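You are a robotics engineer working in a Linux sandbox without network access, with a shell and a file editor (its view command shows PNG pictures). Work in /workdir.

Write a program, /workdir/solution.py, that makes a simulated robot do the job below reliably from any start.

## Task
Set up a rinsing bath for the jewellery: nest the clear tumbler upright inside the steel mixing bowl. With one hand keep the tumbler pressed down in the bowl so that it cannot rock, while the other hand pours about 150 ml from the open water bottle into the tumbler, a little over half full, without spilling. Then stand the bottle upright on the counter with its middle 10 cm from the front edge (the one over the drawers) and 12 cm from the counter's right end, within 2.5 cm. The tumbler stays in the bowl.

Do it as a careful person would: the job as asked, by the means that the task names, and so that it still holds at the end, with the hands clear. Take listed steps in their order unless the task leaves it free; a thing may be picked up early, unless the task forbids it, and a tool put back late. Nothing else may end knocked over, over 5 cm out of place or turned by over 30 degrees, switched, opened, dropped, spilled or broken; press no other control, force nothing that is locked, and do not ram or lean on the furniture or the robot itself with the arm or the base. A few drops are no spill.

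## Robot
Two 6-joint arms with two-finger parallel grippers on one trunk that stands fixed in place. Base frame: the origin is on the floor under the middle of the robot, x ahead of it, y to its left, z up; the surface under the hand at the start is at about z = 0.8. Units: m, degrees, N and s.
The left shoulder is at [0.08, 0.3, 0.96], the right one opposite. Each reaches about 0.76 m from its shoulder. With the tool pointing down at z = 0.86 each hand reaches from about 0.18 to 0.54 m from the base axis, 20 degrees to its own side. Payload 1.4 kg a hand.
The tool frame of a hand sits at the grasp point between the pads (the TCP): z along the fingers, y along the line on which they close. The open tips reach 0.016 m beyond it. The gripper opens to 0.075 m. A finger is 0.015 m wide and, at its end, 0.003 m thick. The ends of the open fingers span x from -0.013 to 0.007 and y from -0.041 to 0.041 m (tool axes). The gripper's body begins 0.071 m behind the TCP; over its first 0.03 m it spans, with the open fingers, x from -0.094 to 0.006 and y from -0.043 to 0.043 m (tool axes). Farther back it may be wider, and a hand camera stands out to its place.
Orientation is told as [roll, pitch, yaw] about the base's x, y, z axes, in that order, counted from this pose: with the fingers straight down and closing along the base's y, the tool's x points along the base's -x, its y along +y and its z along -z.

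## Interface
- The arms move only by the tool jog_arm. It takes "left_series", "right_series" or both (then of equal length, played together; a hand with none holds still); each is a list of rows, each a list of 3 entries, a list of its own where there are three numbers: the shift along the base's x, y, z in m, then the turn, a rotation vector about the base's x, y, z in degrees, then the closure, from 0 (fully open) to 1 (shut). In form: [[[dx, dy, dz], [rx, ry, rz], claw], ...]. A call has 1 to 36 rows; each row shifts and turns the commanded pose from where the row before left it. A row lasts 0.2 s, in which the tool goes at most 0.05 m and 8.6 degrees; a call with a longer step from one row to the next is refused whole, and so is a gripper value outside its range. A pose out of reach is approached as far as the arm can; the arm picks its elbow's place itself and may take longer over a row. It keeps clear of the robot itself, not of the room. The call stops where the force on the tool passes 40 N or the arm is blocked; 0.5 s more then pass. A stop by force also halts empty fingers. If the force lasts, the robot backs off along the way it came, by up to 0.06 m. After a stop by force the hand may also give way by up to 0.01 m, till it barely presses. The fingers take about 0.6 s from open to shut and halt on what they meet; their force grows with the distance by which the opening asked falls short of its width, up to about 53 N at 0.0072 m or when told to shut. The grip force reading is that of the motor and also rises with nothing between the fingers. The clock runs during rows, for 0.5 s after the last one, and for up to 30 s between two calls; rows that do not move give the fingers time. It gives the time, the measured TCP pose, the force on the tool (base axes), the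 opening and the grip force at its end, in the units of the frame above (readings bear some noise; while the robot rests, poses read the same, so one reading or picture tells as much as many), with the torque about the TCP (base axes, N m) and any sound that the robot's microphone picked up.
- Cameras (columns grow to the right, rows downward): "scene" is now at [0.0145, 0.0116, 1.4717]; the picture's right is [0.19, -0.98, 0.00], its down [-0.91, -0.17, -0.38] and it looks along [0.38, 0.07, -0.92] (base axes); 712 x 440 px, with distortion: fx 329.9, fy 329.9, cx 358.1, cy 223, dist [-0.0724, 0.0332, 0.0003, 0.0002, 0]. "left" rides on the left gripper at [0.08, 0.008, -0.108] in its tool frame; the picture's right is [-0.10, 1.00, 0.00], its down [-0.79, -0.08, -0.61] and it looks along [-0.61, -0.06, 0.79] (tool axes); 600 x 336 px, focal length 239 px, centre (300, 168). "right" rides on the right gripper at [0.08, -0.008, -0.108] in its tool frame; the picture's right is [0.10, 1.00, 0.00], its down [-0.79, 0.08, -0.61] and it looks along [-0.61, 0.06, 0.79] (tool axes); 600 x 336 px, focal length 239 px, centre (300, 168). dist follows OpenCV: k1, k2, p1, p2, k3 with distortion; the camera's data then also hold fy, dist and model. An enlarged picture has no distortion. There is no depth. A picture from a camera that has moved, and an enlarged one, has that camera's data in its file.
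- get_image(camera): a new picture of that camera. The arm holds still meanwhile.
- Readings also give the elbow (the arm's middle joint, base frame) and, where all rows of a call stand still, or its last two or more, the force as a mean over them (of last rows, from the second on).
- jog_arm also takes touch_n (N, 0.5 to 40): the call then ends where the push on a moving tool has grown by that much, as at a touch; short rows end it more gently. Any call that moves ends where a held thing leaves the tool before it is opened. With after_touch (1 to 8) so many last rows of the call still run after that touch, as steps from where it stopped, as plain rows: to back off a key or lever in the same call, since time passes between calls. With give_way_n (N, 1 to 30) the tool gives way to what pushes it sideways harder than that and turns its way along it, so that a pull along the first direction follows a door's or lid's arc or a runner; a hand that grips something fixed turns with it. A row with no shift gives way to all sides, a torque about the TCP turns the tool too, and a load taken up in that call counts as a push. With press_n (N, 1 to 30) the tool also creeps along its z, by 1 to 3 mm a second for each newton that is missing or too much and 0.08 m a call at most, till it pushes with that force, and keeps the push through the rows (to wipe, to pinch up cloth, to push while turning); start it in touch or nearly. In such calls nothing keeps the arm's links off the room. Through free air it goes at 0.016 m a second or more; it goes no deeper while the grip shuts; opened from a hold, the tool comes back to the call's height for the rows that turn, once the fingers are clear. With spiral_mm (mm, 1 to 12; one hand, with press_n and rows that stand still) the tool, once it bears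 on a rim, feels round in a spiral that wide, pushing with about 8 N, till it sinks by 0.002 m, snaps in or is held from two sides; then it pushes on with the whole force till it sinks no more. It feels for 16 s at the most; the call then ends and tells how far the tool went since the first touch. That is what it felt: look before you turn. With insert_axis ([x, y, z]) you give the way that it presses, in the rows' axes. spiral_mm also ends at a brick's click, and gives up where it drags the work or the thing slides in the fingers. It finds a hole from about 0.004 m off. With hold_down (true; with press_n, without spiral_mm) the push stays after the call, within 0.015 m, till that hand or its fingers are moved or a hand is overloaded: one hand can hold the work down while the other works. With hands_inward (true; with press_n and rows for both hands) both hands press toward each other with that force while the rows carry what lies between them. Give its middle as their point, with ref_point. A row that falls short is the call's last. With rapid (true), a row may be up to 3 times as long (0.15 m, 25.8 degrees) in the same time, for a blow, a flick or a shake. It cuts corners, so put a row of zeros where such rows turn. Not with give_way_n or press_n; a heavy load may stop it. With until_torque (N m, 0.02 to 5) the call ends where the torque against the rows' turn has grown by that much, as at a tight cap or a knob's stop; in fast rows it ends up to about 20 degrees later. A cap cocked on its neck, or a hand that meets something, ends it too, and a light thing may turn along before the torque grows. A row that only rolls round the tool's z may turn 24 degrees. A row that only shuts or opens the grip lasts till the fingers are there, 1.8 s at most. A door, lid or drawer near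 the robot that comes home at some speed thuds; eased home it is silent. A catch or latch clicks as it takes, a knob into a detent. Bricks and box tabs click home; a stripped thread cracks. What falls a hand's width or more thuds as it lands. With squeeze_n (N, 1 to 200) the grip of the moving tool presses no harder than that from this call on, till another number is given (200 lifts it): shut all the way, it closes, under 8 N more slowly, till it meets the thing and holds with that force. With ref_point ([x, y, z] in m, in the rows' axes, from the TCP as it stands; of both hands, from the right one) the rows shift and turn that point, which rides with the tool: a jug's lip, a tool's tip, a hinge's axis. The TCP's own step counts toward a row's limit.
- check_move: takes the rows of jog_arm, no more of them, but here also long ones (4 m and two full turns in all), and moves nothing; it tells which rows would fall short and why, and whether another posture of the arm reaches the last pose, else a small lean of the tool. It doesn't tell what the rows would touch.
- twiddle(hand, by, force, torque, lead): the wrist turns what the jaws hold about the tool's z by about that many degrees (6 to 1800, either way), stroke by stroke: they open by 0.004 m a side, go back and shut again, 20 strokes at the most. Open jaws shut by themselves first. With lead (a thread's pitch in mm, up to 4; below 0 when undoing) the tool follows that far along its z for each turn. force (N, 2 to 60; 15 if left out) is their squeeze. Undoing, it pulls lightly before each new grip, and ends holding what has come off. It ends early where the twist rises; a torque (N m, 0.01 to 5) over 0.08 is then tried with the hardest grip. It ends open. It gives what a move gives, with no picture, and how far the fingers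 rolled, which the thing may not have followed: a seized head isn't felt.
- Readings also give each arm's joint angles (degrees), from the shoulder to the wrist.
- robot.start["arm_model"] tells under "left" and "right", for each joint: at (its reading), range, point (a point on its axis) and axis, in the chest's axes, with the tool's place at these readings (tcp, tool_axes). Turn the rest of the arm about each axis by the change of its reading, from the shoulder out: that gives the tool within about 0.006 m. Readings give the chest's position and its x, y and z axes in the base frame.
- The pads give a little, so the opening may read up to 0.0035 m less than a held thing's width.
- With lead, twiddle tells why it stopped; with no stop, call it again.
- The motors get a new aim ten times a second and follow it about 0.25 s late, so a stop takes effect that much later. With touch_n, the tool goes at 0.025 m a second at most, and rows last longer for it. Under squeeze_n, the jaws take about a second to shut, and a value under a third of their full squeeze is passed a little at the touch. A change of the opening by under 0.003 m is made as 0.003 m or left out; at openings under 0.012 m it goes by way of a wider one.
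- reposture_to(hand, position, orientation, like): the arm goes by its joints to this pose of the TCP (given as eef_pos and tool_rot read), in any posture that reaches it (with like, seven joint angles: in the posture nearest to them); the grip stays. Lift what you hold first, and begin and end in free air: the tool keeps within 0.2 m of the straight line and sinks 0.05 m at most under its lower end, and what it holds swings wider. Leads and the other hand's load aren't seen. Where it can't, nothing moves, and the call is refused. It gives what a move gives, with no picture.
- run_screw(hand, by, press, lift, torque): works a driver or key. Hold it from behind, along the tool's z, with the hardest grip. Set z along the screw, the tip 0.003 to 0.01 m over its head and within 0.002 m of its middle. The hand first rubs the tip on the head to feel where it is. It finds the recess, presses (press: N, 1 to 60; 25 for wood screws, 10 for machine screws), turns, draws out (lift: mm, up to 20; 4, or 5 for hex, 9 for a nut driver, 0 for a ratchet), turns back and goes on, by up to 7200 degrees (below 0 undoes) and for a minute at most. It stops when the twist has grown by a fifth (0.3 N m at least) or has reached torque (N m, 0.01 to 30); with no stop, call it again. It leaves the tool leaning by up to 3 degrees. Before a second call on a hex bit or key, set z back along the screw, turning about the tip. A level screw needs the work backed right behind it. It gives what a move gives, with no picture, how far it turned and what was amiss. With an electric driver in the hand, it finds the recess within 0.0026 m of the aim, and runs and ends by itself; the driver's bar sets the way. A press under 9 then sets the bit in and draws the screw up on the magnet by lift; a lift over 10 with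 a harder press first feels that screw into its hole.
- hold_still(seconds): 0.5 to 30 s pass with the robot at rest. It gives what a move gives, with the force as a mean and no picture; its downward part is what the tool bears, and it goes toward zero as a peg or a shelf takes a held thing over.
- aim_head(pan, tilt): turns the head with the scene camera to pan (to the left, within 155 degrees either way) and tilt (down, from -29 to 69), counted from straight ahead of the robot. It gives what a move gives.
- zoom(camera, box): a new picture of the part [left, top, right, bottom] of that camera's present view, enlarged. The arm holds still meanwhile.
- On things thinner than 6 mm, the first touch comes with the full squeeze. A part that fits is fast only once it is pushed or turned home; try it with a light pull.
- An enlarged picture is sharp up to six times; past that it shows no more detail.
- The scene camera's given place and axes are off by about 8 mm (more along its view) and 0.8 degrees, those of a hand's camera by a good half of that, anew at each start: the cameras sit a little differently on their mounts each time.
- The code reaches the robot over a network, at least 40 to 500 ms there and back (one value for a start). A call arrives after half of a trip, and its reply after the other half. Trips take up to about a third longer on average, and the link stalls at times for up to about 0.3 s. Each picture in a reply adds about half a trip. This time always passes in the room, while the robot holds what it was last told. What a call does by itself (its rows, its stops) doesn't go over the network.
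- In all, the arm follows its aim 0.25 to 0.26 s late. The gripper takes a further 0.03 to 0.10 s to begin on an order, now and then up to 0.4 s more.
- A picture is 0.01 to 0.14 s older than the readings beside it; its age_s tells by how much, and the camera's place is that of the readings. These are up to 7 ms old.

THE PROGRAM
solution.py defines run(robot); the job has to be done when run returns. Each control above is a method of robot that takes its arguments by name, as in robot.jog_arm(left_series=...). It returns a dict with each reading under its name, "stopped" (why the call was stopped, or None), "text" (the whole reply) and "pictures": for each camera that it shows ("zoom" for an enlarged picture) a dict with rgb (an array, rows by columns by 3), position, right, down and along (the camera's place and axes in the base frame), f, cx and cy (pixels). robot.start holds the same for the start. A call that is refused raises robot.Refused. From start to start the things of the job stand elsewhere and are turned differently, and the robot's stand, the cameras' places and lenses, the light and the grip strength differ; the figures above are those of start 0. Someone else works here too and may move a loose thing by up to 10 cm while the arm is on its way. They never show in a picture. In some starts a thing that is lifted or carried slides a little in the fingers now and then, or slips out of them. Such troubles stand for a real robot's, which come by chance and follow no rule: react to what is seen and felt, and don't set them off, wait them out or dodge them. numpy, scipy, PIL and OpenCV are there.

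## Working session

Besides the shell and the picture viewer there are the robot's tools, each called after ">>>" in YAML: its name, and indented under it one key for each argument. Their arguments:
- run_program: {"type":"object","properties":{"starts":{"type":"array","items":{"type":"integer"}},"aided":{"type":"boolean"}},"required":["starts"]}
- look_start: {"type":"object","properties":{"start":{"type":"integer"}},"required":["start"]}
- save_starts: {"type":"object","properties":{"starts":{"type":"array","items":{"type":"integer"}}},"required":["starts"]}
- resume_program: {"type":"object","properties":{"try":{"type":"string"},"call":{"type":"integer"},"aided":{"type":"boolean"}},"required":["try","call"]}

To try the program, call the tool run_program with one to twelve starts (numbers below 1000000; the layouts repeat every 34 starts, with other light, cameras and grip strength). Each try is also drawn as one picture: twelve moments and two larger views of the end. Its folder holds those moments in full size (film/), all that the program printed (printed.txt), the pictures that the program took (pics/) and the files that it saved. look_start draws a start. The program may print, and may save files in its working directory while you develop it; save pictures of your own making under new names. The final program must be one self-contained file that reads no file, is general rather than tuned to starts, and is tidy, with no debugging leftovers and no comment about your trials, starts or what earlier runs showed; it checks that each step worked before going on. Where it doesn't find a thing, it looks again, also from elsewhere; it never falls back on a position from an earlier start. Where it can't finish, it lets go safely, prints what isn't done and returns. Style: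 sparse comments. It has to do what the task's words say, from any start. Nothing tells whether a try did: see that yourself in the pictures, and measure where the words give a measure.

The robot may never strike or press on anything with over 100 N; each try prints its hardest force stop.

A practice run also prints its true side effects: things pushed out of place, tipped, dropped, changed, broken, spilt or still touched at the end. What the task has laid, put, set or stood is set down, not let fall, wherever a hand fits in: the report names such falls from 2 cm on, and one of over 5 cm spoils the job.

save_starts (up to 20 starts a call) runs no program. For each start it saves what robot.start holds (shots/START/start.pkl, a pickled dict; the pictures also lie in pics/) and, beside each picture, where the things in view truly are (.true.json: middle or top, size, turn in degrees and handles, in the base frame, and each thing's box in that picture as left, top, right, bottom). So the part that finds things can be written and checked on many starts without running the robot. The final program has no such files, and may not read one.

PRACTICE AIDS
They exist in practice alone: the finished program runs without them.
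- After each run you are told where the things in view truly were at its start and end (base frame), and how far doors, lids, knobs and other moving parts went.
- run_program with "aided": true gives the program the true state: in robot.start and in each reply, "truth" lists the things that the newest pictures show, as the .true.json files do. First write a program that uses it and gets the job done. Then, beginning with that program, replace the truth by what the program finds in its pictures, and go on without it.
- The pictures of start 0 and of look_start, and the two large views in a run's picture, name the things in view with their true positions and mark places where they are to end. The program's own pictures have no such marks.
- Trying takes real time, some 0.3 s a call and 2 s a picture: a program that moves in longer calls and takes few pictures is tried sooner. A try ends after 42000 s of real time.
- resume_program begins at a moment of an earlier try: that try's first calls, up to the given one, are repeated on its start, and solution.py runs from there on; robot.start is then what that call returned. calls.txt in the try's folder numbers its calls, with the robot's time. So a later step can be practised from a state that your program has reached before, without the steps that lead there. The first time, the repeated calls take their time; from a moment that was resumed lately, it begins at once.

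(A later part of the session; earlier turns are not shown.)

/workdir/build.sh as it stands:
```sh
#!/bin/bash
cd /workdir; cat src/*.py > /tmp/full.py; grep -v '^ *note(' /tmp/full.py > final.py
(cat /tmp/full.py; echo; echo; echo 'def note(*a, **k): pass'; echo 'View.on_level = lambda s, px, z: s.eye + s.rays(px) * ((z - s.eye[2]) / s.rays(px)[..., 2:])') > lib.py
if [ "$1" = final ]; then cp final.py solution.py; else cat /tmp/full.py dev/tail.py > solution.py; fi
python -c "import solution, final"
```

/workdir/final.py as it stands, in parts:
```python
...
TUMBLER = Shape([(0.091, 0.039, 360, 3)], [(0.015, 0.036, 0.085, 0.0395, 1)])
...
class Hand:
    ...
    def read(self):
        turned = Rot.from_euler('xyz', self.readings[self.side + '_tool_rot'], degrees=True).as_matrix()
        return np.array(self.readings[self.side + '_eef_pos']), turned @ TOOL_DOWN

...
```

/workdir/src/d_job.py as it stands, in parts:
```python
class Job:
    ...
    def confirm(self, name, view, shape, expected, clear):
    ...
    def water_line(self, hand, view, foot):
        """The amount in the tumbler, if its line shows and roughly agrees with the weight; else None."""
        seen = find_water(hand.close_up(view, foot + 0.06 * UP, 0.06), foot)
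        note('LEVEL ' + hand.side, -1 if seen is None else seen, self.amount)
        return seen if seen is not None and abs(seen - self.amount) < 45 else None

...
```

```bash
cd /workdir; cat src/c_arm.py; cat dev/finlev.py; cat dev/tail.py
```

```text
def eased(n):
    u = np.linspace(0, 1, n + 1)[1:]
    return u - np.sin(2 * np.pi * u) / (2 * np.pi) * min(1, 8 / n)


def between(a, b, u):
    return a[0] + u * (b[0] - a[0]), turn(rotvec(b[1] @ a[1].T), u) @ a[1]


def glide(a, b, speed, spin):
    """Poses on a straight way, one for each row, with a soft start and end."""
    seconds = max(np.linalg.norm(b[0] - a[0]) / speed, np.linalg.norm(rotvec(b[1] @ a[1].T)) / spin)
    return [between(a, b, u) for u in eased(2 + int(seconds / 0.2))]


class Hand:
    """An arm with its camera. Its poses are true ones, as far as the pictures tell them from the readings."""
    PIVOT = np.array([0.04, 0.0, -0.1])
    OPEN = 0.075

    def __init__(self, robot, side, readings):
        self.robot, self.side, self.readings, self.other = robot, side, readings, None
        model = robot.start['arm_model'][side]['point']
        self.chain = Chain(np.add(robot.start['chest position'], [model[0][0], model[0][1], model[1][2]]))
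        self.aim = p, R = self.read()
        self.listed_mount = R.T @ (np.array(robot.start['pictures'][side]['position']) - p)
        self.mount, self.skew = self.listed_mount, np.eye(3)
        self.claw, self.weight, self.load_at, self.way = 0.0, 0.0, np.zeros(3), np.zeros(6)

    @property
    def width(self):
        return self.readings[self.side + '_gripper_width']

    def read(self):
        turned = Rot.from_euler('xyz', self.readings[self.side + '_tool_rot'], degrees=True).as_matrix()
        return np.array(self.readings[self.side + '_eef_pos']), turned @ TOOL_DOWN

    def true(self, p, R):
        return p + R @ (self.PIVOT - self.skew @ self.PIVOT), R @ self.skew

    def pose(self):
        return self.true(*self.read())

    def solve(self, p, R, margin=0):
        R = R @ self.skew.T
        return self.chain.inverse(p - R @ (self.PIVOT - self.skew @ self.PIVOT), R, margin)

    def reaches(self, poses, margin=3):
        return all(self.solve(*pose, margin) is not None for pose in poses)

    def nearest(self, p, R):
        """This pose, leaning out or in only as far as the wrist needs; failing that, as near as the joints go."""
        axis = heading(bearing(p - self.chain.base) + 90)
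        for lean in sorted(range(-60, 61), key=abs):
            if self.reaches([(p, turn(axis, lean) @ R)], 1):
                return p, turn(axis, lean) @ R
        q = self.solve(p, R, -45)
        return (p, R) if q is None else self.true(*self.chain.forward(np.clip(q, Chain.LOW + 1, Chain.HIGH - 1)))

    def joints(self, pose=None):
        q = self.chain.inverse(*self.read(), -5) if pose is None else self.solve(*pose, -2)
        if q is None:
            raise Stuck(f'the {self.side} hand cannot reach its place')
        return q

    def lead(self, q, weight):
        """How far the aim has to lie off the joints, against their friction and the load."""
        reach = apart(self.chain.forward(q)[0], self.chain.base)
        lead = np.array([0.18, 1.35 * reach, 0.38, 0.38, 0.16, 0.2]) * (1 + 0.06 * max(weight, 0)) * self.way
        return lead - weight * self.chain.give(q, self.load_at) if weight else lead

    def lag(self):
        aim = self.chain.inverse(*self.aim, -30)
        return self.lead(self.joints(), self.weight) if aim is None else aim - self.joints()

    def send(self, poses, rest=1, **options):
        """Jog through these commanded poses. The robot keeps its aim between calls, so it is tracked here."""
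        aims = [self.aim]
        for pose in poses:
            last = aims[-1]
            n = 1 + int(max(np.linalg.norm(pose[0] - last[0]) / 0.048, np.linalg.norm(rotvec(pose[1] @ last[1].T)) / 8.4))
            aims += [between(last, pose, (k + 1) / n) for k in range(n)]
        aims += [aims[-1]] * rest
        for i in range(0, len(aims) - 1, 36):
            part = aims[i:i + 37]
            rows = [[(b[0] - a[0]).tolist(), rotvec(b[1] @ a[1].T).tolist(), self.claw] for a, b in zip(part, part[1:])]
            reply = self.robot.jog_arm(**{self.side + '_series': rows}, **options)
            self.readings.update(reply)
            self.aim = part[-1]
            if reply['stopped']:
                # A stop sets the aims of both hands to where they are, which also ends a press.
                for hand in (self, self.other):
                    hand.aim, hand.weight = hand.read(), max(hand.weight, 0)
                raise Stuck(f'the {self.side} hand was stopped: {reply["stopped"]}')
            if 'out of reach' in reply['text']:
                self.anchor()

    def anchor(self):
        """Reckon the robot's aim anew from where the hand has come to rest."""
        q = self.joints()
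        self.aim = self.chain.forward(q + self.lead(q, self.weight))

    def follow(self, path, weight=None, rest=1):
        """Run along a path of joint angles; the load may change on the way. What the lead does not explain fades out."""
        path = [self.joints()] + list(path)
        weight = self.weight if weight is None else weight
        extra = self.lag() - self.lead(path[0], self.weight)
        limit, memory = (2.5, 40) if weight > 0 else (0.8, 2)
        kept, aims = np.clip(extra, -limit, limit), []
        for k, q in enumerate(path[1:], 1):
            u = k / (len(path) - 1)
            self.way = np.clip(self.way + (q - path[k - 1]) / 0.12, -1, 1)
            rest_of_lag = kept * np.exp(-np.abs(q - path[0]) / memory) + (extra - kept) * (1 - u)
            aims.append(self.chain.forward(q + self.lead(q, self.weight + u * (weight - self.weight)) + rest_of_lag))
        self.weight = weight
        self.send(aims, rest)

    def line(self, pose, speed=0.08, spin=25, **how):
        self.follow([self.joints(step) for step in glide(self.pose(), pose, speed, spin)], **how)

    def go(self, pose, within=0.002, **how):
        """A straight move with corrections. Returns how far off the hand ended."""
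        self.line(pose, **how)
        for k in range(4):
            p, R = self.pose()
            short, askew = np.linalg.norm(p - pose[0]), np.linalg.norm(rotvec(R @ pose[1].T))
            if k == 3 or short < within and askew < 400 * within:
                note('      go', k, short * 1000, askew)
                return short
            self.line(pose)

    def sweep(self, pose):
        """A move in free air, by the joints."""
        start, end = self.joints(), self.joints(pose)
        self.follow([start + u * (end - start) for u in eased(3 + int(np.abs(end - start).max() / 3))])
        note('      swept', np.linalg.norm(self.pose()[0] - pose[0]) * 1000, np.abs(self.joints() - end).max())
        if np.linalg.norm(self.pose()[0] - pose[0]) > 0.012:
            self.anchor()

    def rise(self, z):
        p, R = self.pose()
        lift = max(z - p[2], 0)
        self.follow([self.joints(self.nearest(p + u * lift * UP, R)) for u in eased(3 + int(lift / 0.015))])

    def bear(self, weight):
        """Take up or put off a load, or press (below zero), without leaving the pose."""
        self.follow([self.joints()] * (3 + int(2 * abs(weight - self.weight))), weight)

    def heft(self):
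        """A rough weight of the load, from how the joints lag."""
        q = self.joints()
        give = self.chain.give(q, self.load_at)
        return max((self.lead(q, 0) - self.lag()) @ give / (give @ give), 0.01)

    def lightened(self):
        return self.heft() < 0.72 * self.weight

    def weigh(self, aim, strokes=12):
        """The load in newtons, from how the hand sags and tips. Strokes from both sides cancel the joints' friction."""
        loads = []
        for sign in [1, -1] * (strokes // 2):
            start, far = self.chain.inverse(*self.aim, -30), aim + sign * np.array([0, 2, 2, 2.5, 0, 0])
            self.send([self.chain.forward(a + u * (b - a)) for a, b in ((start, far), (far, aim)) for u in eased(5)], 2)
            self.way = -sign * np.array([0, 1, 1, 1, 0, 0])
            q = self.joints()
            give = self.chain.give(q, self.load_at)
            for gauge in (self.chain.give(q, np.zeros(3)) * self.chain.STIFFNESS, np.array([0, 1, 1, 1, 0, 0])):
                loads.append(gauge @ (q - aim) / (gauge @ give))
        self.weight = np.mean(loads)
        note('    weigh', np.mean(loads[::2]), np.mean(loads[1::2]))
        return self.weight

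    def holds(self, thinnest, thickest):
        return self.claw == 1 and thinnest < self.width < thickest

    def grip(self, width, **options):
        self.claw = float(np.clip(1 - width / self.OPEN, 0, 1))
        self.send([], 3, **options)
        return self.width

    def picture(self, box=None):
        reply = self.robot.get_image(camera=self.side) if box is None else self.robot.zoom(camera=self.side, box=box)
        view = View(reply['pictures'][self.side if box is None else 'zoom'])
        view.read, view.width = self.read(), self.width
        view.lens = view.axes @ view.read[1]
        return view

    def own_view(self):
        """A picture with its camera given in the tool frame."""
        view = self.picture()
        view.eye, view.axes = self.mount, view.lens
        return view

    def place_camera(self, view):
        tcp, tool = self.true(*view.read)
        view.eye, view.axes = tcp + tool @ self.mount, view.lens @ tool.T
        hide_gripper(view, tcp, tool, view.width)

    def level(self, views, reach, firmness):
        """Correct the tool's axes by the straight edges of the room."""
        for view in views:
            self.place_camera(view)
        scores = [squareness(view) for view in views]

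        def score(turns, blur=0.0):
            return sum(s(turns, blur) for s in scores) - firmness * (turns ** 2).sum(-1)
        grid = lattice(*[around(reach, 1.25)] * 3)
        twist, _ = climb(score, grid[np.argmax(score(grid, 0.01))], 0.6)
        self.skew = self.skew @ turn(twist @ views[0].lens, 1)
        for view in views:
            self.place_camera(view)

    def calibrate(self, views):
        """Find from pictures of the open fingers and the room where the camera sits and how the tool truly points."""
        scores = [finger_fit(view, self.listed_mount) for view in views]

        def score(shifts):
            return sum(s(shifts) for s in scores)
        grid = lattice(*[around(0.014, 0.002)] * 3)
        self.mount = self.listed_mount + climb(score, grid[np.argmax(score(grid))], 0.001)[0]
        self.level(views, 8.75, 0.2)

    def look(self):
        view = self.picture()
        self.level([view], 2.5, 8)
        return view

    def close_up(self, view, target, radius):
        """An enlarged picture of a target in a view that has just been taken."""
        size = np.array(view.grey.shape[::-1])
        half = np.clip(view.f * radius / np.linalg.norm(target - view.eye), 30, size[1] / 2 - 1) * size / size[1]
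        middle = np.clip(view.project(target), half, size - half)
        close = self.picture([int(v) for v in np.r_[middle - half, middle + half]])
        self.place_camera(close)
        return close

    def face(self, target, distance, lean):
        """Look at a target from about this far, so that it shows below the fingers."""
        azimuth = bearing(target - self.chain.base)
        for lean in range(lean, 70, 2):
            R = attitude(azimuth, lean)
            pose = target - distance * attitude(azimuth, lean + 19)[:, 2] - R @ self.mount, R
            if self.reaches([pose]):
                self.sweep(pose)
                return self.look()
        raise Stuck(f'the {self.side} hand cannot get a view')

    def watch(self, target, out=0.21):
        """Look at a target from high up by the shoulder, so that it shows between the fingers."""
        azimuth = bearing(target - self.chain.base)
        self.sweep((self.chain.base * [1, 1, 0] + out * heading(azimuth) + CLEAR * UP, attitude(azimuth, 18)))
        return self.look()
"levels in the tumbler close-ups of a final-build try (no log): the camera's tilt is levelled anew from the wide picture before it"
import sys,glob,json; sys.path[:0]=['/workdir/dev','/workdir']
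import lib; from lib import *
N=[]; lib.note=lambda t,*a:N.append(a)
def pic(f):
    j=json.load(open(f[:-4]+'.json')); j=j.get('camera',j) if isinstance(j.get('camera'),dict) else j
    j['rgb']=cv2.imread(f)[...,::-1]; return View(j)
def levels(d):
    fs=sorted(glob.glob(f'/workdir/runs/{d}/pics/*.png'),key=lambda f:int(f.split('/')[-1].split('_')[0])); out=[]
    for a,b in zip(fs,fs[1:]):
        if 'zoom' not in b: continue
        w,v=pic(a),pic(b)
        if v.rays(np.array(v.grey.shape[::-1])/2)[2]>-.3: continue
        s=squareness(w); grid=lattice(*[around(8.75,1.25)]*3); sc=lambda t,b=0.:s(t,b)-.05*(t**2).sum(-1)
        tw,_=climb(sc,grid[np.argmax(sc(grid,.01))],.6); T=turn(tw@w.axes,1)
        w.axes=w.axes@T.T; v.axes=v.axes@T.T
        g=v.on_level(np.array(v.grey.shape[::-1])/2,.864)-.06*UP
        g=refine(w,TUMBLER,g,.012)[0] if 'left' in a else refine(w,BOWL,g-.004*UP,.03)[0]+.004*UP
        r=find_water(v,g); out.append(('L' if 'left' in a else 'R')+str(None if r is None else round(r)))
    return out
for d in sys.argv[1:]: print(d,levels(d),flush=True)


import pickle, time, traceback
_run, _log, _truth, _notes = run, [], {}, []
_names = {'bowl': ('wash bowl', .035), 'tumbler': ('tumbler', .046), 'bottle': ('water bottle', .1065)}
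_f = lambda v: str(np.round(v * 1000).astype(int).tolist()).replace(', ', ',')
def _ring(seen, rim, guess, axis):
    b, t = _truth.get('water bottle'), _truth.get('tumbler')
    text = ' None' if seen is None else f' seen-rim {_f(seen - rim)} seen-guess {_f(seen - guess)}'
    if b and t:
        ring = np.array(b['centre']) + (0.196 - 0.1065) * axis
        text += f" true {_f(ring - np.array(t['centre']) - 0.046 * UP)} t{b.get('tilt')} tumbler t{t.get('tilt', 0)}"
    return text
def note(tag, *values, look=None, ring=None, top=None, level=None, fill=None, **places):
    extra = ''
    if look and _truth: look.picture()
    if top:
        foot, axis = top.bottle_pose(); axis = axis[:, 2]; guess = foot + COLLAR_HEIGHT * axis
        v = top.left.picture(); top.left.place_camera(v)
        ring = (find_collar(v, guess + top.offset, axis), top.rim, guess, axis)
    if ring: extra = _ring(*ring)
    if fill:
        v = fill.left.picture(); fill.left.place_camera(v); fill.left.close_up(v, fill.tumbler + 0.06 * UP, 0.06)
    text = f'{len(_log) - 1} {tag} ' + ' '.join(f'{v:.2f}' if abs(v) < 10 else f'{v:.1f}' for v in values)
    for k, p in places.items():
        t = _truth.get(_names[k][0]) if k in _names else _truth.get('lid')
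        if p is None: text += f' {k} None'
        elif t:
            true = np.array(t['centre']) - ([0, 0, _names[k][1]] if k in _names else [.21, .15, .006])
            text += f' {k}{_f(p - true)}' + (f"t{t['tilt']}" if t.get('tilt') else '')
        else: text += f' {k}@{_f(p)}'
    _notes.append(text + extra)
class _Proxy:
    def __init__(self, robot):
        self._r = robot; self.start = robot.start; self.Refused = robot.Refused; self._keep('start', {}, robot.start)
    def _keep(self, name, kw, r):
        for t in r.get('truth') or []:
            if 'centre' in t: _truth[t['name']] = t
        e = dict(r); e['pictures'] = {c: {**p, 'rgb': cv2.imencode('.png', p['rgb'])[1].tobytes()} for c, p in (r.get('pictures') or {}).items()}
        _log.append((name, kw, e)); return r
    def __getattr__(self, name):
        return lambda **kw: self._keep(name, kw, getattr(self._r, name)(**kw))
def run(robot):
    try: _run(_Proxy(robot))
    except Exception: _notes.append(traceback.format_exc()); print(traceback.format_exc()[-300:])
    finally: pickle.dump(_log, open('log.pkl', 'wb')); open('notes.txt', 'w').write('\n'.join(_notes) + '\n')
```

```bash
cd /workdir; ./build.sh final; time python dev/finlev.py 022_start2046 022_start2069 022_start2040 022_start2043 022_start2047 022_start2049 022_start2051 022_start2053 022_start2057 022_start2064 022_start2072; for d in runs/022_*; do echo $d $(tail -1 $d/printed.txt); done; awk 'length>126' final.py
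```

```text
022_start2046 ['R128', 'R146', 'R179', 'L177']
022_start2069 ['R148', 'R144', 'L149']
022_start2040 ['R124', 'R154', 'L153']
022_start2043 ['R143', 'L142']
022_start2047 ['R147', 'L149']
022_start2049 ['R113', 'R115', 'RNone', 'L140']
022_start2051 ['R150', 'L153']
022_start2053 ['R141', 'R146', 'L146']
022_start2057 ['R147', 'L150']
022_start2064 ['R157', 'L160']
022_start2072 ['R148', 'L150']
runs/022_start2040 Done. The tumbler holds about 156 ml.
runs/022_start2043 Done. The tumbler holds about 145 ml.
runs/022_start2046 Done. The tumbler holds about 178 ml.
runs/022_start2047 Done. The tumbler holds about 151 ml.
runs/022_start2049 Done. The tumbler holds about 141 ml.
runs/022_start2051 Done. The tumbler holds about 162 ml.
runs/022_start2053 Done. The tumbler holds about 147 ml.
runs/022_start2057 Done. The tumbler holds about 148 ml.
runs/022_start2060 Gave up: the tumbler is not to be seen. Not done: nesting the tumbler in the bowl and holding it down; pouring 150 ml into the tumbler; standing the bottle at its place; checking that the tumbler stays in the bowl.
runs/022_start2064 Done. The tumbler holds about 159 ml.
runs/022_start2069 Done. The tumbler holds about 151 ml.
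runs/022_start2072 Done. The tumbler holds about 148 ml.
        self.amount = self.water_line(self.left, view, self.confirm('tumbler', view, TUMBLER, self.tumbler, 0.4)) or self.amount
real	0m11.272s
user	0m15.582s
sys	0m0.629s
```

```bash
cd /workdir; python - <<'E'
p='src/d_job.py'; s=open(p).read()
old="""        self.amount = self.water_line(self.left, view, self.confirm('tumbler', view, TUMBLER, self.tumbler, 0.4)) or self.amount
"""
new="""        self.tumbler = self.confirm('tumbler', view, TUMBLER, self.tumbler, 0.4)
        self.amount = self.water_line(self.left, view, self.tumbler) or self.amount
"""
assert old in s
open(p,'w').write(s.replace(old,new))
E
./build.sh; awk 'length>126' final.py; python dev/mock.py plain 0 6 20 | tail -5
```

```text
0  t=674 lean 60 Done. The tumbler holds about 148 ml.  {'l-bowl': (8, 'lower_tumbler'), 'r-bot': (8, 'survey0.89')}
6  t=678 lean 60 Done. The tumbler holds about 148 ml.  {'l-bowl': (8, 'lower_tumbler')}
20  t=692 lean 60 Done. The tumbler holds about 148 ml.  {'l-bowl': (8, 'lower_tumbler')}
```

>>> run_program:
  starts: [3080,3066,3071]

```text
start 3080: the program ran to its end; ended at 729 s after 322 calls; force stops 0; side effects: none; picture: runs/024_start3080/film.png
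truly, at the start (base frame, m): tumbler middle [0.583, 0.274, 0.846], turned 144.0 degrees; wash bowl top [0.584, 0.008, 0.804], turned 25.0 degrees; water bottle middle [0.517, -0.232, 0.906], turned 118.0 degrees; counter packing end top [0.59, -0.03, 0.8], turned -90.0 degrees; wash bowl middle [0.584, 0.008, 0.835], turned 25.0 degrees; top right drawer middle [0.641, 0.431, 0.667], slid to 0.0 (shut 0.0, open 0.36); lid middle [0.66, -0.25, 0.806], turned -90.0 degrees; receipt pad middle [0.765, 0.38, 0.802], turned -90.0 degrees; counter scale tare button middle [0.749, 0.14, 0.819], slid to -0.0 (shut 0.0, open 0.002); clear key middle [0.747, 0.057, 0.815], slid to -0.0 (shut 0.0, open 0.002); ink pad middle [0.769, 0.505, 0.806], turned -90.0 degrees; 0 key middle [0.747, 0.026, 0.815], slid to -0.0 (shut 0.0, open 0.002)
truly, at the end (base frame, m): tumbler middle [0.581, 0.01, 0.85], turned 117.0 degrees; wash bowl top [0.583, 0.008, 0.804], turned 25.0 degrees; water bottle middle [0.545, -0.281, 0.906], turned 108.0 degrees; counter packing end top [0.59, -0.03, 0.8], turned -90.0 degrees; wash bowl middle [0.583, 0.008, 0.835], turned 25.0 degrees
truly, parts that move: top right drawer slides from 0 (shut) to 360 (open) mm: 0 at the start, 0 to 0 on the way, 0 at the end; counter scale tare button slides from 0 (shut) to 2 (open) mm: -0 at the start, -0 to -0 on the way, -0 at the end; clear key slides from 0 (shut) to 2 (open) mm: -0 at the start, -0 to -0 on the way, -0 at the end; 0 key slides from 0 (shut) to 2 (open) mm: -0 at the start, -0 to -0 on the way, -0 at the end; 1 key slides from 0 (shut) to 2 (open) mm: -0 at the start, -0 to -0 on the way, -0 at the end; equals key slides from 0 (shut) to 2 (open) mm: -0 at the start, -0 to -0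 on the way, -0 at the end; 2 key slides from 0 (shut) to 2 (open) mm: -0 at the start, -0 to -0 on the way, -0 at the end; plus key slides from 0 (shut) to 2 (open) mm: -0 at the start, -0 to -0 on the way, -0 at the end
the tumbler is not where it was seen; trying again
the right hand was stopped: stopped in row 4 (right hand): the held thing left the tool; the commanded pose is now the measured one; trying again
the bottle has slid too far in the fingers; trying again
Done. The tumbler holds about 139 ml.

start 3066: the program ran to its end; ended at 691 s after 299 calls; force stops 0; side effects: none; picture: runs/024_start3066/film.png
truly, at the start (base frame, m): tumbler middle [0.452, 0.27, 0.846], turned 80.0 degrees; wash bowl top [0.511, 0.031, 0.804], turned -164.0 degrees; water bottle middle [0.472, -0.168, 0.906], turned -125.0 degrees; counter packing end top [0.54, 0.02, 0.8], turned -90.0 degrees; lid middle [0.61, -0.2, 0.806], turned -90.0 degrees; ring box lid middle [0.719, -0.312, 0.84], turned to -0.0 degrees (shut 0.0, open 100.0); ring box middle [0.72, -0.312, 0.818], turned -90.0 degrees; wash bowl middle [0.511, 0.031, 0.835], turned -164.0 degrees; long gift box lid middle [0.722, -0.145, 0.879], turned to -0.0 degrees (shut 0.0, open 100.0); long gift box middle [0.722, -0.145, 0.837], turned -90.0 degrees; top right drawer middle [0.591, 0.481, 0.667], slid to 0.0 (shut 0.0, open 0.36); counter scale tare button middle [0.699, 0.19, 0.819], slid to -0.0 (shut 0.0, open 0.002); plus key middle [0.697, 0.014, 0.815], slid to -0.0 (shut 0.0, open 0.002); receipt pad middle [0.715, 0.43, 0.802], turned -90.0 degrees; empty tape core middle [0.835, -0.295, 0.823], turned -90.0 degrees; clear key middle [0.697, 0.107, 0.815], slid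 to -0.0 (shut 0.0, open 0.002)
truly, at the end (base frame, m): tumbler middle [0.512, 0.03, 0.85], turned 58.0 degrees; water bottle middle [0.496, -0.231, 0.906], turned -131.0 degrees; wash bowl middle [0.511, 0.031, 0.835], turned -164.0 degrees; lid middle [0.61, -0.2, 0.806], turned -90.0 degrees
truly, parts that move: ring box lid turns from 0 (shut) to 100 (open) degrees: -0 at the start, -0 to -0 on the way, -0 at the end; long gift box lid turns from 0 (shut) to 100 (open) degrees: -0 at the start, -0 to -0 on the way, -0 at the end; top right drawer slides from 0 (shut) to 360 (open) mm: 0 at the start, 0 to 0 on the way, 0 at the end; counter scale tare button slides from 0 (shut) to 2 (open) mm: -0 at the start, -0 to -0 on the way, -0 at the end; plus key slides from 0 (shut) to 2 (open) mm: -0 at the start, -0 to -0 on the way, -0 at the end; clear key slides from 0 (shut) to 2 (open) mm: -0 at the start, -0 to -0 on the way, -0 at the end; 0 key slides from 0 (shut) to 2 (open) mm: -0 at the start, -0 to -0 on the way, -0 at the end; equals key slides from 0 (shut) to 2 (open) mm: -0 at the start, -0 to -0 on the way, -0 at the end
Done. The tumbler holds about 150 ml.

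start 3071: the program ran to its end; ended at 720 s after 364 calls; force stops 0; side effects: none; picture: runs/024_start3071/film.png
truly, at the start (base frame, m): tumbler middle [0.658, 0.233, 0.846], turned -28.0 degrees; wash bowl top [0.562, 0.024, 0.804], turned 85.0 degrees; water bottle middle [0.502, -0.204, 0.906], turned 61.0 degrees; counter packing end top [0.59, -0.03, 0.8], turned -90.0 degrees; lid middle [0.66, -0.25, 0.806], turned -90.0 degrees; wash bowl middle [0.562, 0.024, 0.835], turned 85.0 degrees; top right drawer middle [0.641, 0.431, 0.667], slid to 0.0 (shut 0.0, open 0.36); ring box lid middle [0.769, -0.362, 0.84], turned to -0.0 degrees (shut 0.0, open 100.0); ring box middle [0.77, -0.362, 0.818], turned -90.0 degrees; receipt pad middle [0.765, 0.38, 0.802], turned -90.0 degrees; long gift box lid middle [0.772, -0.195, 0.879], turned to -0.0 degrees (shut 0.0, open 100.0); counter scale tare button middle [0.749, 0.14, 0.819], slid to -0.0 (shut 0.0, open 0.002); long gift box middle [0.772, -0.195, 0.837], turned -90.0 degrees; ink pad middle [0.769, 0.505, 0.806], turned -90.0 degrees; clear key middle [0.747, 0.057, 0.815], slid to -0.0 (shut 0.0, open 0.002); plus key middle [0.747, -0.036, 0.815], slid to -0.0 (shut 0.0, open 0.002)
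truly, at the end (base frame, m): tumbler middle [0.559, 0.026, 0.85], turned -39.0 degrees; water bottle middle [0.551, -0.279, 0.906], turned 47.0 degrees; counter packing end top [0.59, -0.03, 0.8], turned -90.0 degrees; wash bowl middle [0.562, 0.024, 0.835], turned 85.0 degrees
truly, parts that move: top right drawer slides from 0 (shut) to 360 (open) mm: 0 at the start, 0 to 0 on the way, 0 at the end; ring box lid turns from 0 (shut) to 100 (open) degrees: -0 at the start, -0 to -0 on the way, -0 at the end; long gift box lid turns from 0 (shut) to 100 (open) degrees: -0 at the start, -0 to -0 on the way, -0 at the end; counter scale tare button slides from 0 (shut) to 2 (open) mm: -0 at the start, -0 to -0 on the way, -0 at the end; clear key slides from 0 (shut) to 2 (open) mm: -0 at the start, -0 to -0 on the way, -0 at the end; plus key slides from 0 (shut) to 2 (open) mm: -0 at the start, -0 to -0 on the way, -0 at the end; 0 key slides from 0 (shut) to 2 (open) mm: -0 at the start, -0 to -0 on the way, -0 at the end; 1 key slides from 0 (shut) to 2 (open) mm: -0 at the start, -0 to -0 on the way, -0 at the end
the bottle has slid too far in the fingers; trying again
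Done. The tumbler holds about 144 ml.
```

```bash
cd /workdir; for s in 3080 3066 3071; do echo == $s; grep -E 'heft|skimmed|LEVEL|POURED|RETRY|STOOD|nested|pressed|ring|top ' runs/024_start$s/notes.txt | cut -c1-150; done
```

```text
== 3080
18 RETRY the tumbler is not where it was seen 
34 heft 2.99 7.80 22.2
37 skimmed 0.69 0.06 -0.61 2.75
55 nested -2.00 -0.00 5.00
63 pressed -1.32 0.48 -4.12 1.30 -0.10 7.80 tumbler@[576,12,814]
81 RETRY the right hand was stopped: stopped in row 4 (right hand): the held thing left the tool; the commanded pose is now the measured one 
85 pressed -1.96 -0.52 -2.45 -1.20 0.40 8.10 tumbler@[576,12,814]
122 POURED 0.00
126 ring  seen-rim [-14,-145,100] seen-guess [-8,-8,-2]
129 ring  seen-rim [-8,-138,101] seen-guess [-7,-11,-1]
136 top 80.0 79.9 -0.40 -0.30 8.20 seen-rim [8,-23,35] seen-guess [-1,-8,2]
153 POURED 81.4
157 ring  seen-rim [-4,-132,101] seen-guess [-3,-6,-4]
164 top 82.1 82.1 0.60 0.10 7.30 seen-rim [3,-19,35] seen-guess [-3,1,-1]
169 RETRY the bottle has slid too far in the fingers 
226 POURED 125.3
230 ring  seen-rim [-12,-138,105] seen-guess [-5,-3,3]
236 top 82.0 81.9 0.80 -0.80 8.70 seen-rim [0,-19,31] seen-guess [-9,6,0]
253 POURED 137.9
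273 LEVEL right 141.2 137.9
276 LEVEL right 138.4 137.9
279 LEVEL right 140.2 137.9
281 STOOD -0.58 43.5 0.00
313 STOOD 5.17 0.71 -0.00
320 LEVEL left 139.3 140.2
== 3066
22 heft 3.28 6.70 23.1
25 skimmed -0.18 -0.08 -3.05 3.14
40 nested 4.25 -5.00 0.75
48 pressed -1.03 0.09 -2.01 0.60 0.70 8.20 tumbler@[518,30,799]
88 POURED 0.00
92 ring  seen-rim [-6,-137,97] seen-guess [1,-1,-7]
98 top 80.0 79.9 -0.60 0.60 7.30 seen-rim [3,-27,31] seen-guess [2,0,-7]
115 POURED 96.7
119 ring  seen-rim [-7,-137,101] seen-guess [1,-2,-7]
125 top 81.9 81.9 -0.20 1.10 9.00 seen-rim [1,-22,30] seen-guess [0,4,-9]
142 POURED 136.6
164 LEVEL right 128.0 136.6
167 LEVEL right 128.9 136.6
170 LEVEL right 129.9 136.6
208 POURED 128.9
212 ring  seen-rim [-9,-138,96] seen-guess [-1,-2,-6]
218 top 82.2 82.2 -0.40 0.70 8.50 seen-rim [5,-23,30] seen-guess [-1,2,-8]
235 POURED 149.5
254 LEVEL right 146.8 149.5
257 LEVEL right 147.8 149.5
260 LEVEL right 146.8 149.5
262 STOOD 3.24 45.8 -0.00
290 STOOD 1.96 0.33 -0.00
297 LEVEL left 149.7 146.8
== 3071
24 heft 3.17 7.70 22.6
27 skimmed 1.16 0.99 1.70 2.84
49 nested -9.75 -1.75 10.5
57 pressed -0.89 0.80 -3.10 -1.10 0.70 8.00 tumbler@[564,23,804]
95 POURED 0.00
99 ring  seen-rim [-7,-143,95] seen-guess [0,-8,-6]
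102 ring  seen-rim [-8,-135,101] seen-guess [0,-9,-8]
109 top 80.0 80.2 -0.40 0.00 8.30 seen-rim [4,-18,37] seen-guess [1,1,-3]
126 POURED 129.0
148 LEVEL right 123.3 129.0
151 LEVEL right 123.3 129.0
154 LEVEL right 126.1 129.0
194 POURED 123.3
199 ring  seen-rim [-3,-137,99] seen-guess [4,-2,-3]
206 top 80.5 80.7 -1.00 0.30 8.50 seen-rim [0,-19,32] seen-guess [0,6,-3]
224 POURED 138.2
228 ring  seen-rim [-6,-139,100] seen-guess [4,-4,-6]
233 RETRY the bottle has slid too far in the fingers 
295 POURED 142.6
315 LEVEL right 137.4 142.6
318 LEVEL right 139.3 142.6
321 LEVEL right 145.0 142.6
323 STOOD 0.29 44.6 -0.00
355 STOOD -2.44 -0.56 -0.00
362 LEVEL left 144.0 139.3
```

View /workdir/runs/024_start3080/film.png

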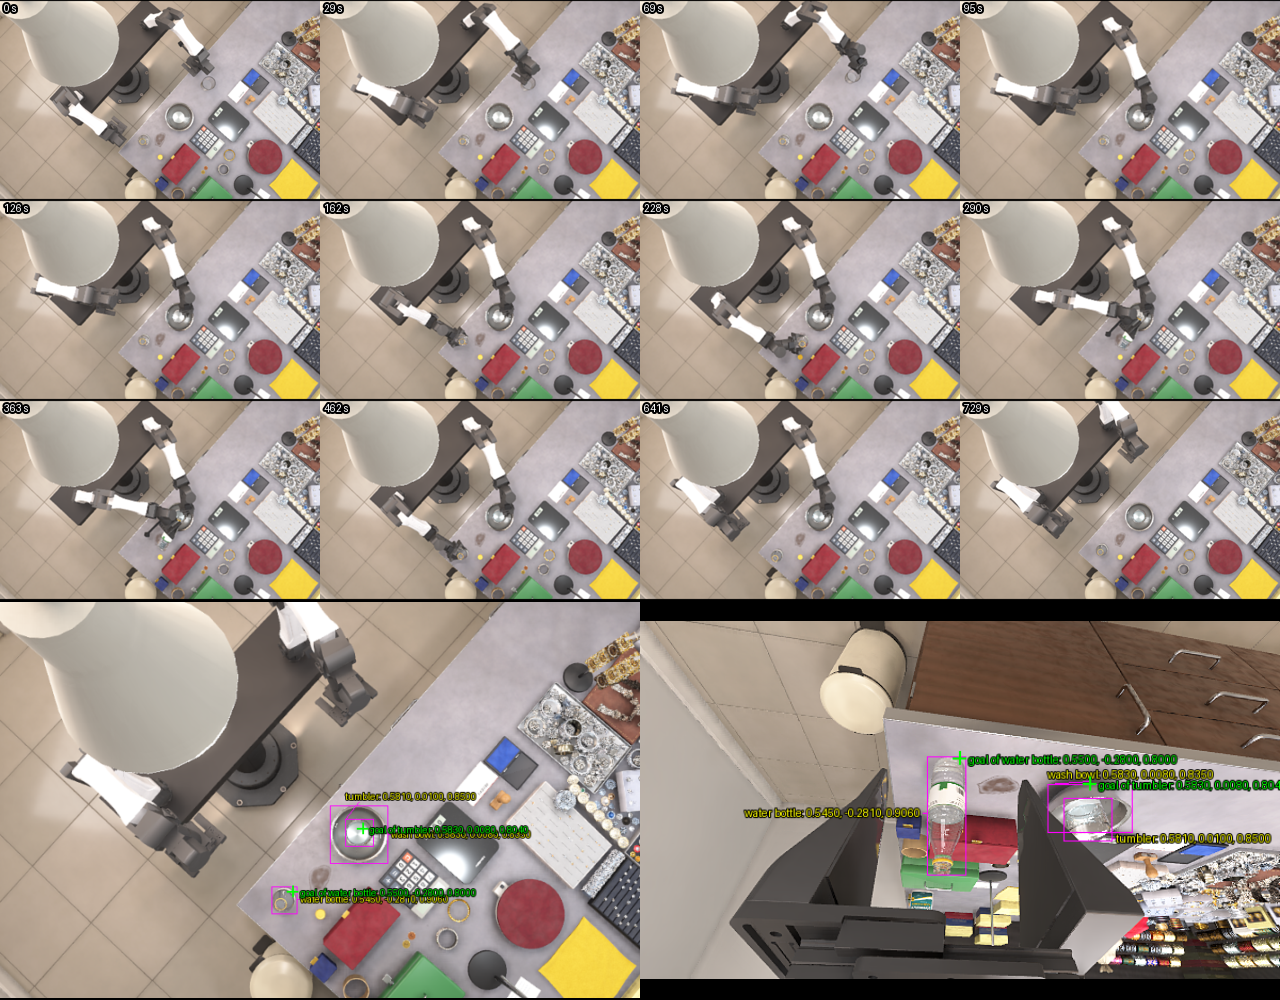

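```bash
cd /workdir; cp -r src src_v8; ./build.sh final; cmp final.py solution.py && echo same; wc -l solution.py; awk 'length>126' solution.py; grep -nE 'note\(|open\(|pickle|truth|import ' solution.py; grep -n '#' solution.py; python - <<'E'
import ast,collections
src=open('/workdir/solution.py').read(); t=ast.parse(src)
loads=collections.Counter()
for n in ast.walk(t):
    if isinstance(n,ast.Name) and isinstance(n.ctx,ast.Load): loads[n.id]+=1
    if isinstance(n,ast.Attribute) and isinstance(n.ctx,ast.Load): loads[n.attr]+=1
for n in ast.walk(t):
    if isinstance(n,(ast.FunctionDef,ast.ClassDef)) and not loads[n.name] and n.name not in('__init__','run'): print('unused def',n.name)
    if isinstance(n,ast.Name) and isinstance(n.ctx,ast.Store) and not loads[n.id] and n.id!='_': print('unused name',n.id,n.lineno)
    if isinstance(n,ast.Attribute) and isinstance(n.ctx,ast.Store) and not loads[n.attr]: print('unused attr',n.attr,n.lineno)
for f in ast.walk(t):
    if isinstance(f,ast.FunctionDef):
        st={n.id for n in ast.walk(f) if isinstance(n,ast.Name) and isinstance(n.ctx,ast.Store)}|{a.arg for a in f.args.args}
        ld={n.id for n in ast.walk(f) if isinstance(n,ast.Name) and isinstance(n.ctx,ast.Load)}
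        u=st-ld-{'_','self'}
        if u: print(f.name,u)
E
```

```text
same
1253 solution.py
2:import contextlib
3:import copy
5:import cv2
6:import numpy as np
7:from scipy.ndimage import maximum_filter
8:from scipy.optimize import least_squares, minimize
9:from scipy.spatial.transform import Rotation as Rot
227:# How far the colour of the counter's top seems to reach beyond its front edge and its end.
331:    # Drops and glare hide parts of the rim, so a whole curve is fitted to it: height, sag and slant.
358:    # Yellow further down the bottle is only the ring's reflection.
559:                # A stop sets the aims of both hands to where they are, which also ends a press.
725:    # Shape, the score of a clear sighting, and the stretch of the counter (in y) to search.
733:    # For each tilt of the bottle, how far its lip stays behind and above the middle of the tumbler's rim.
737:    # From the counter's corner: the bottle's place, and where it waits until the pouring is over.
763:    # Finding things
828:    # The left hand and the tumbler
851:        # The hands disagree a little on heights, and it is the left one that goes to the bowl.
891:        # It travels low over the counter, where a slip does no harm, and rises only beside the bowl.
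965:    # The right hand and the bottle
```

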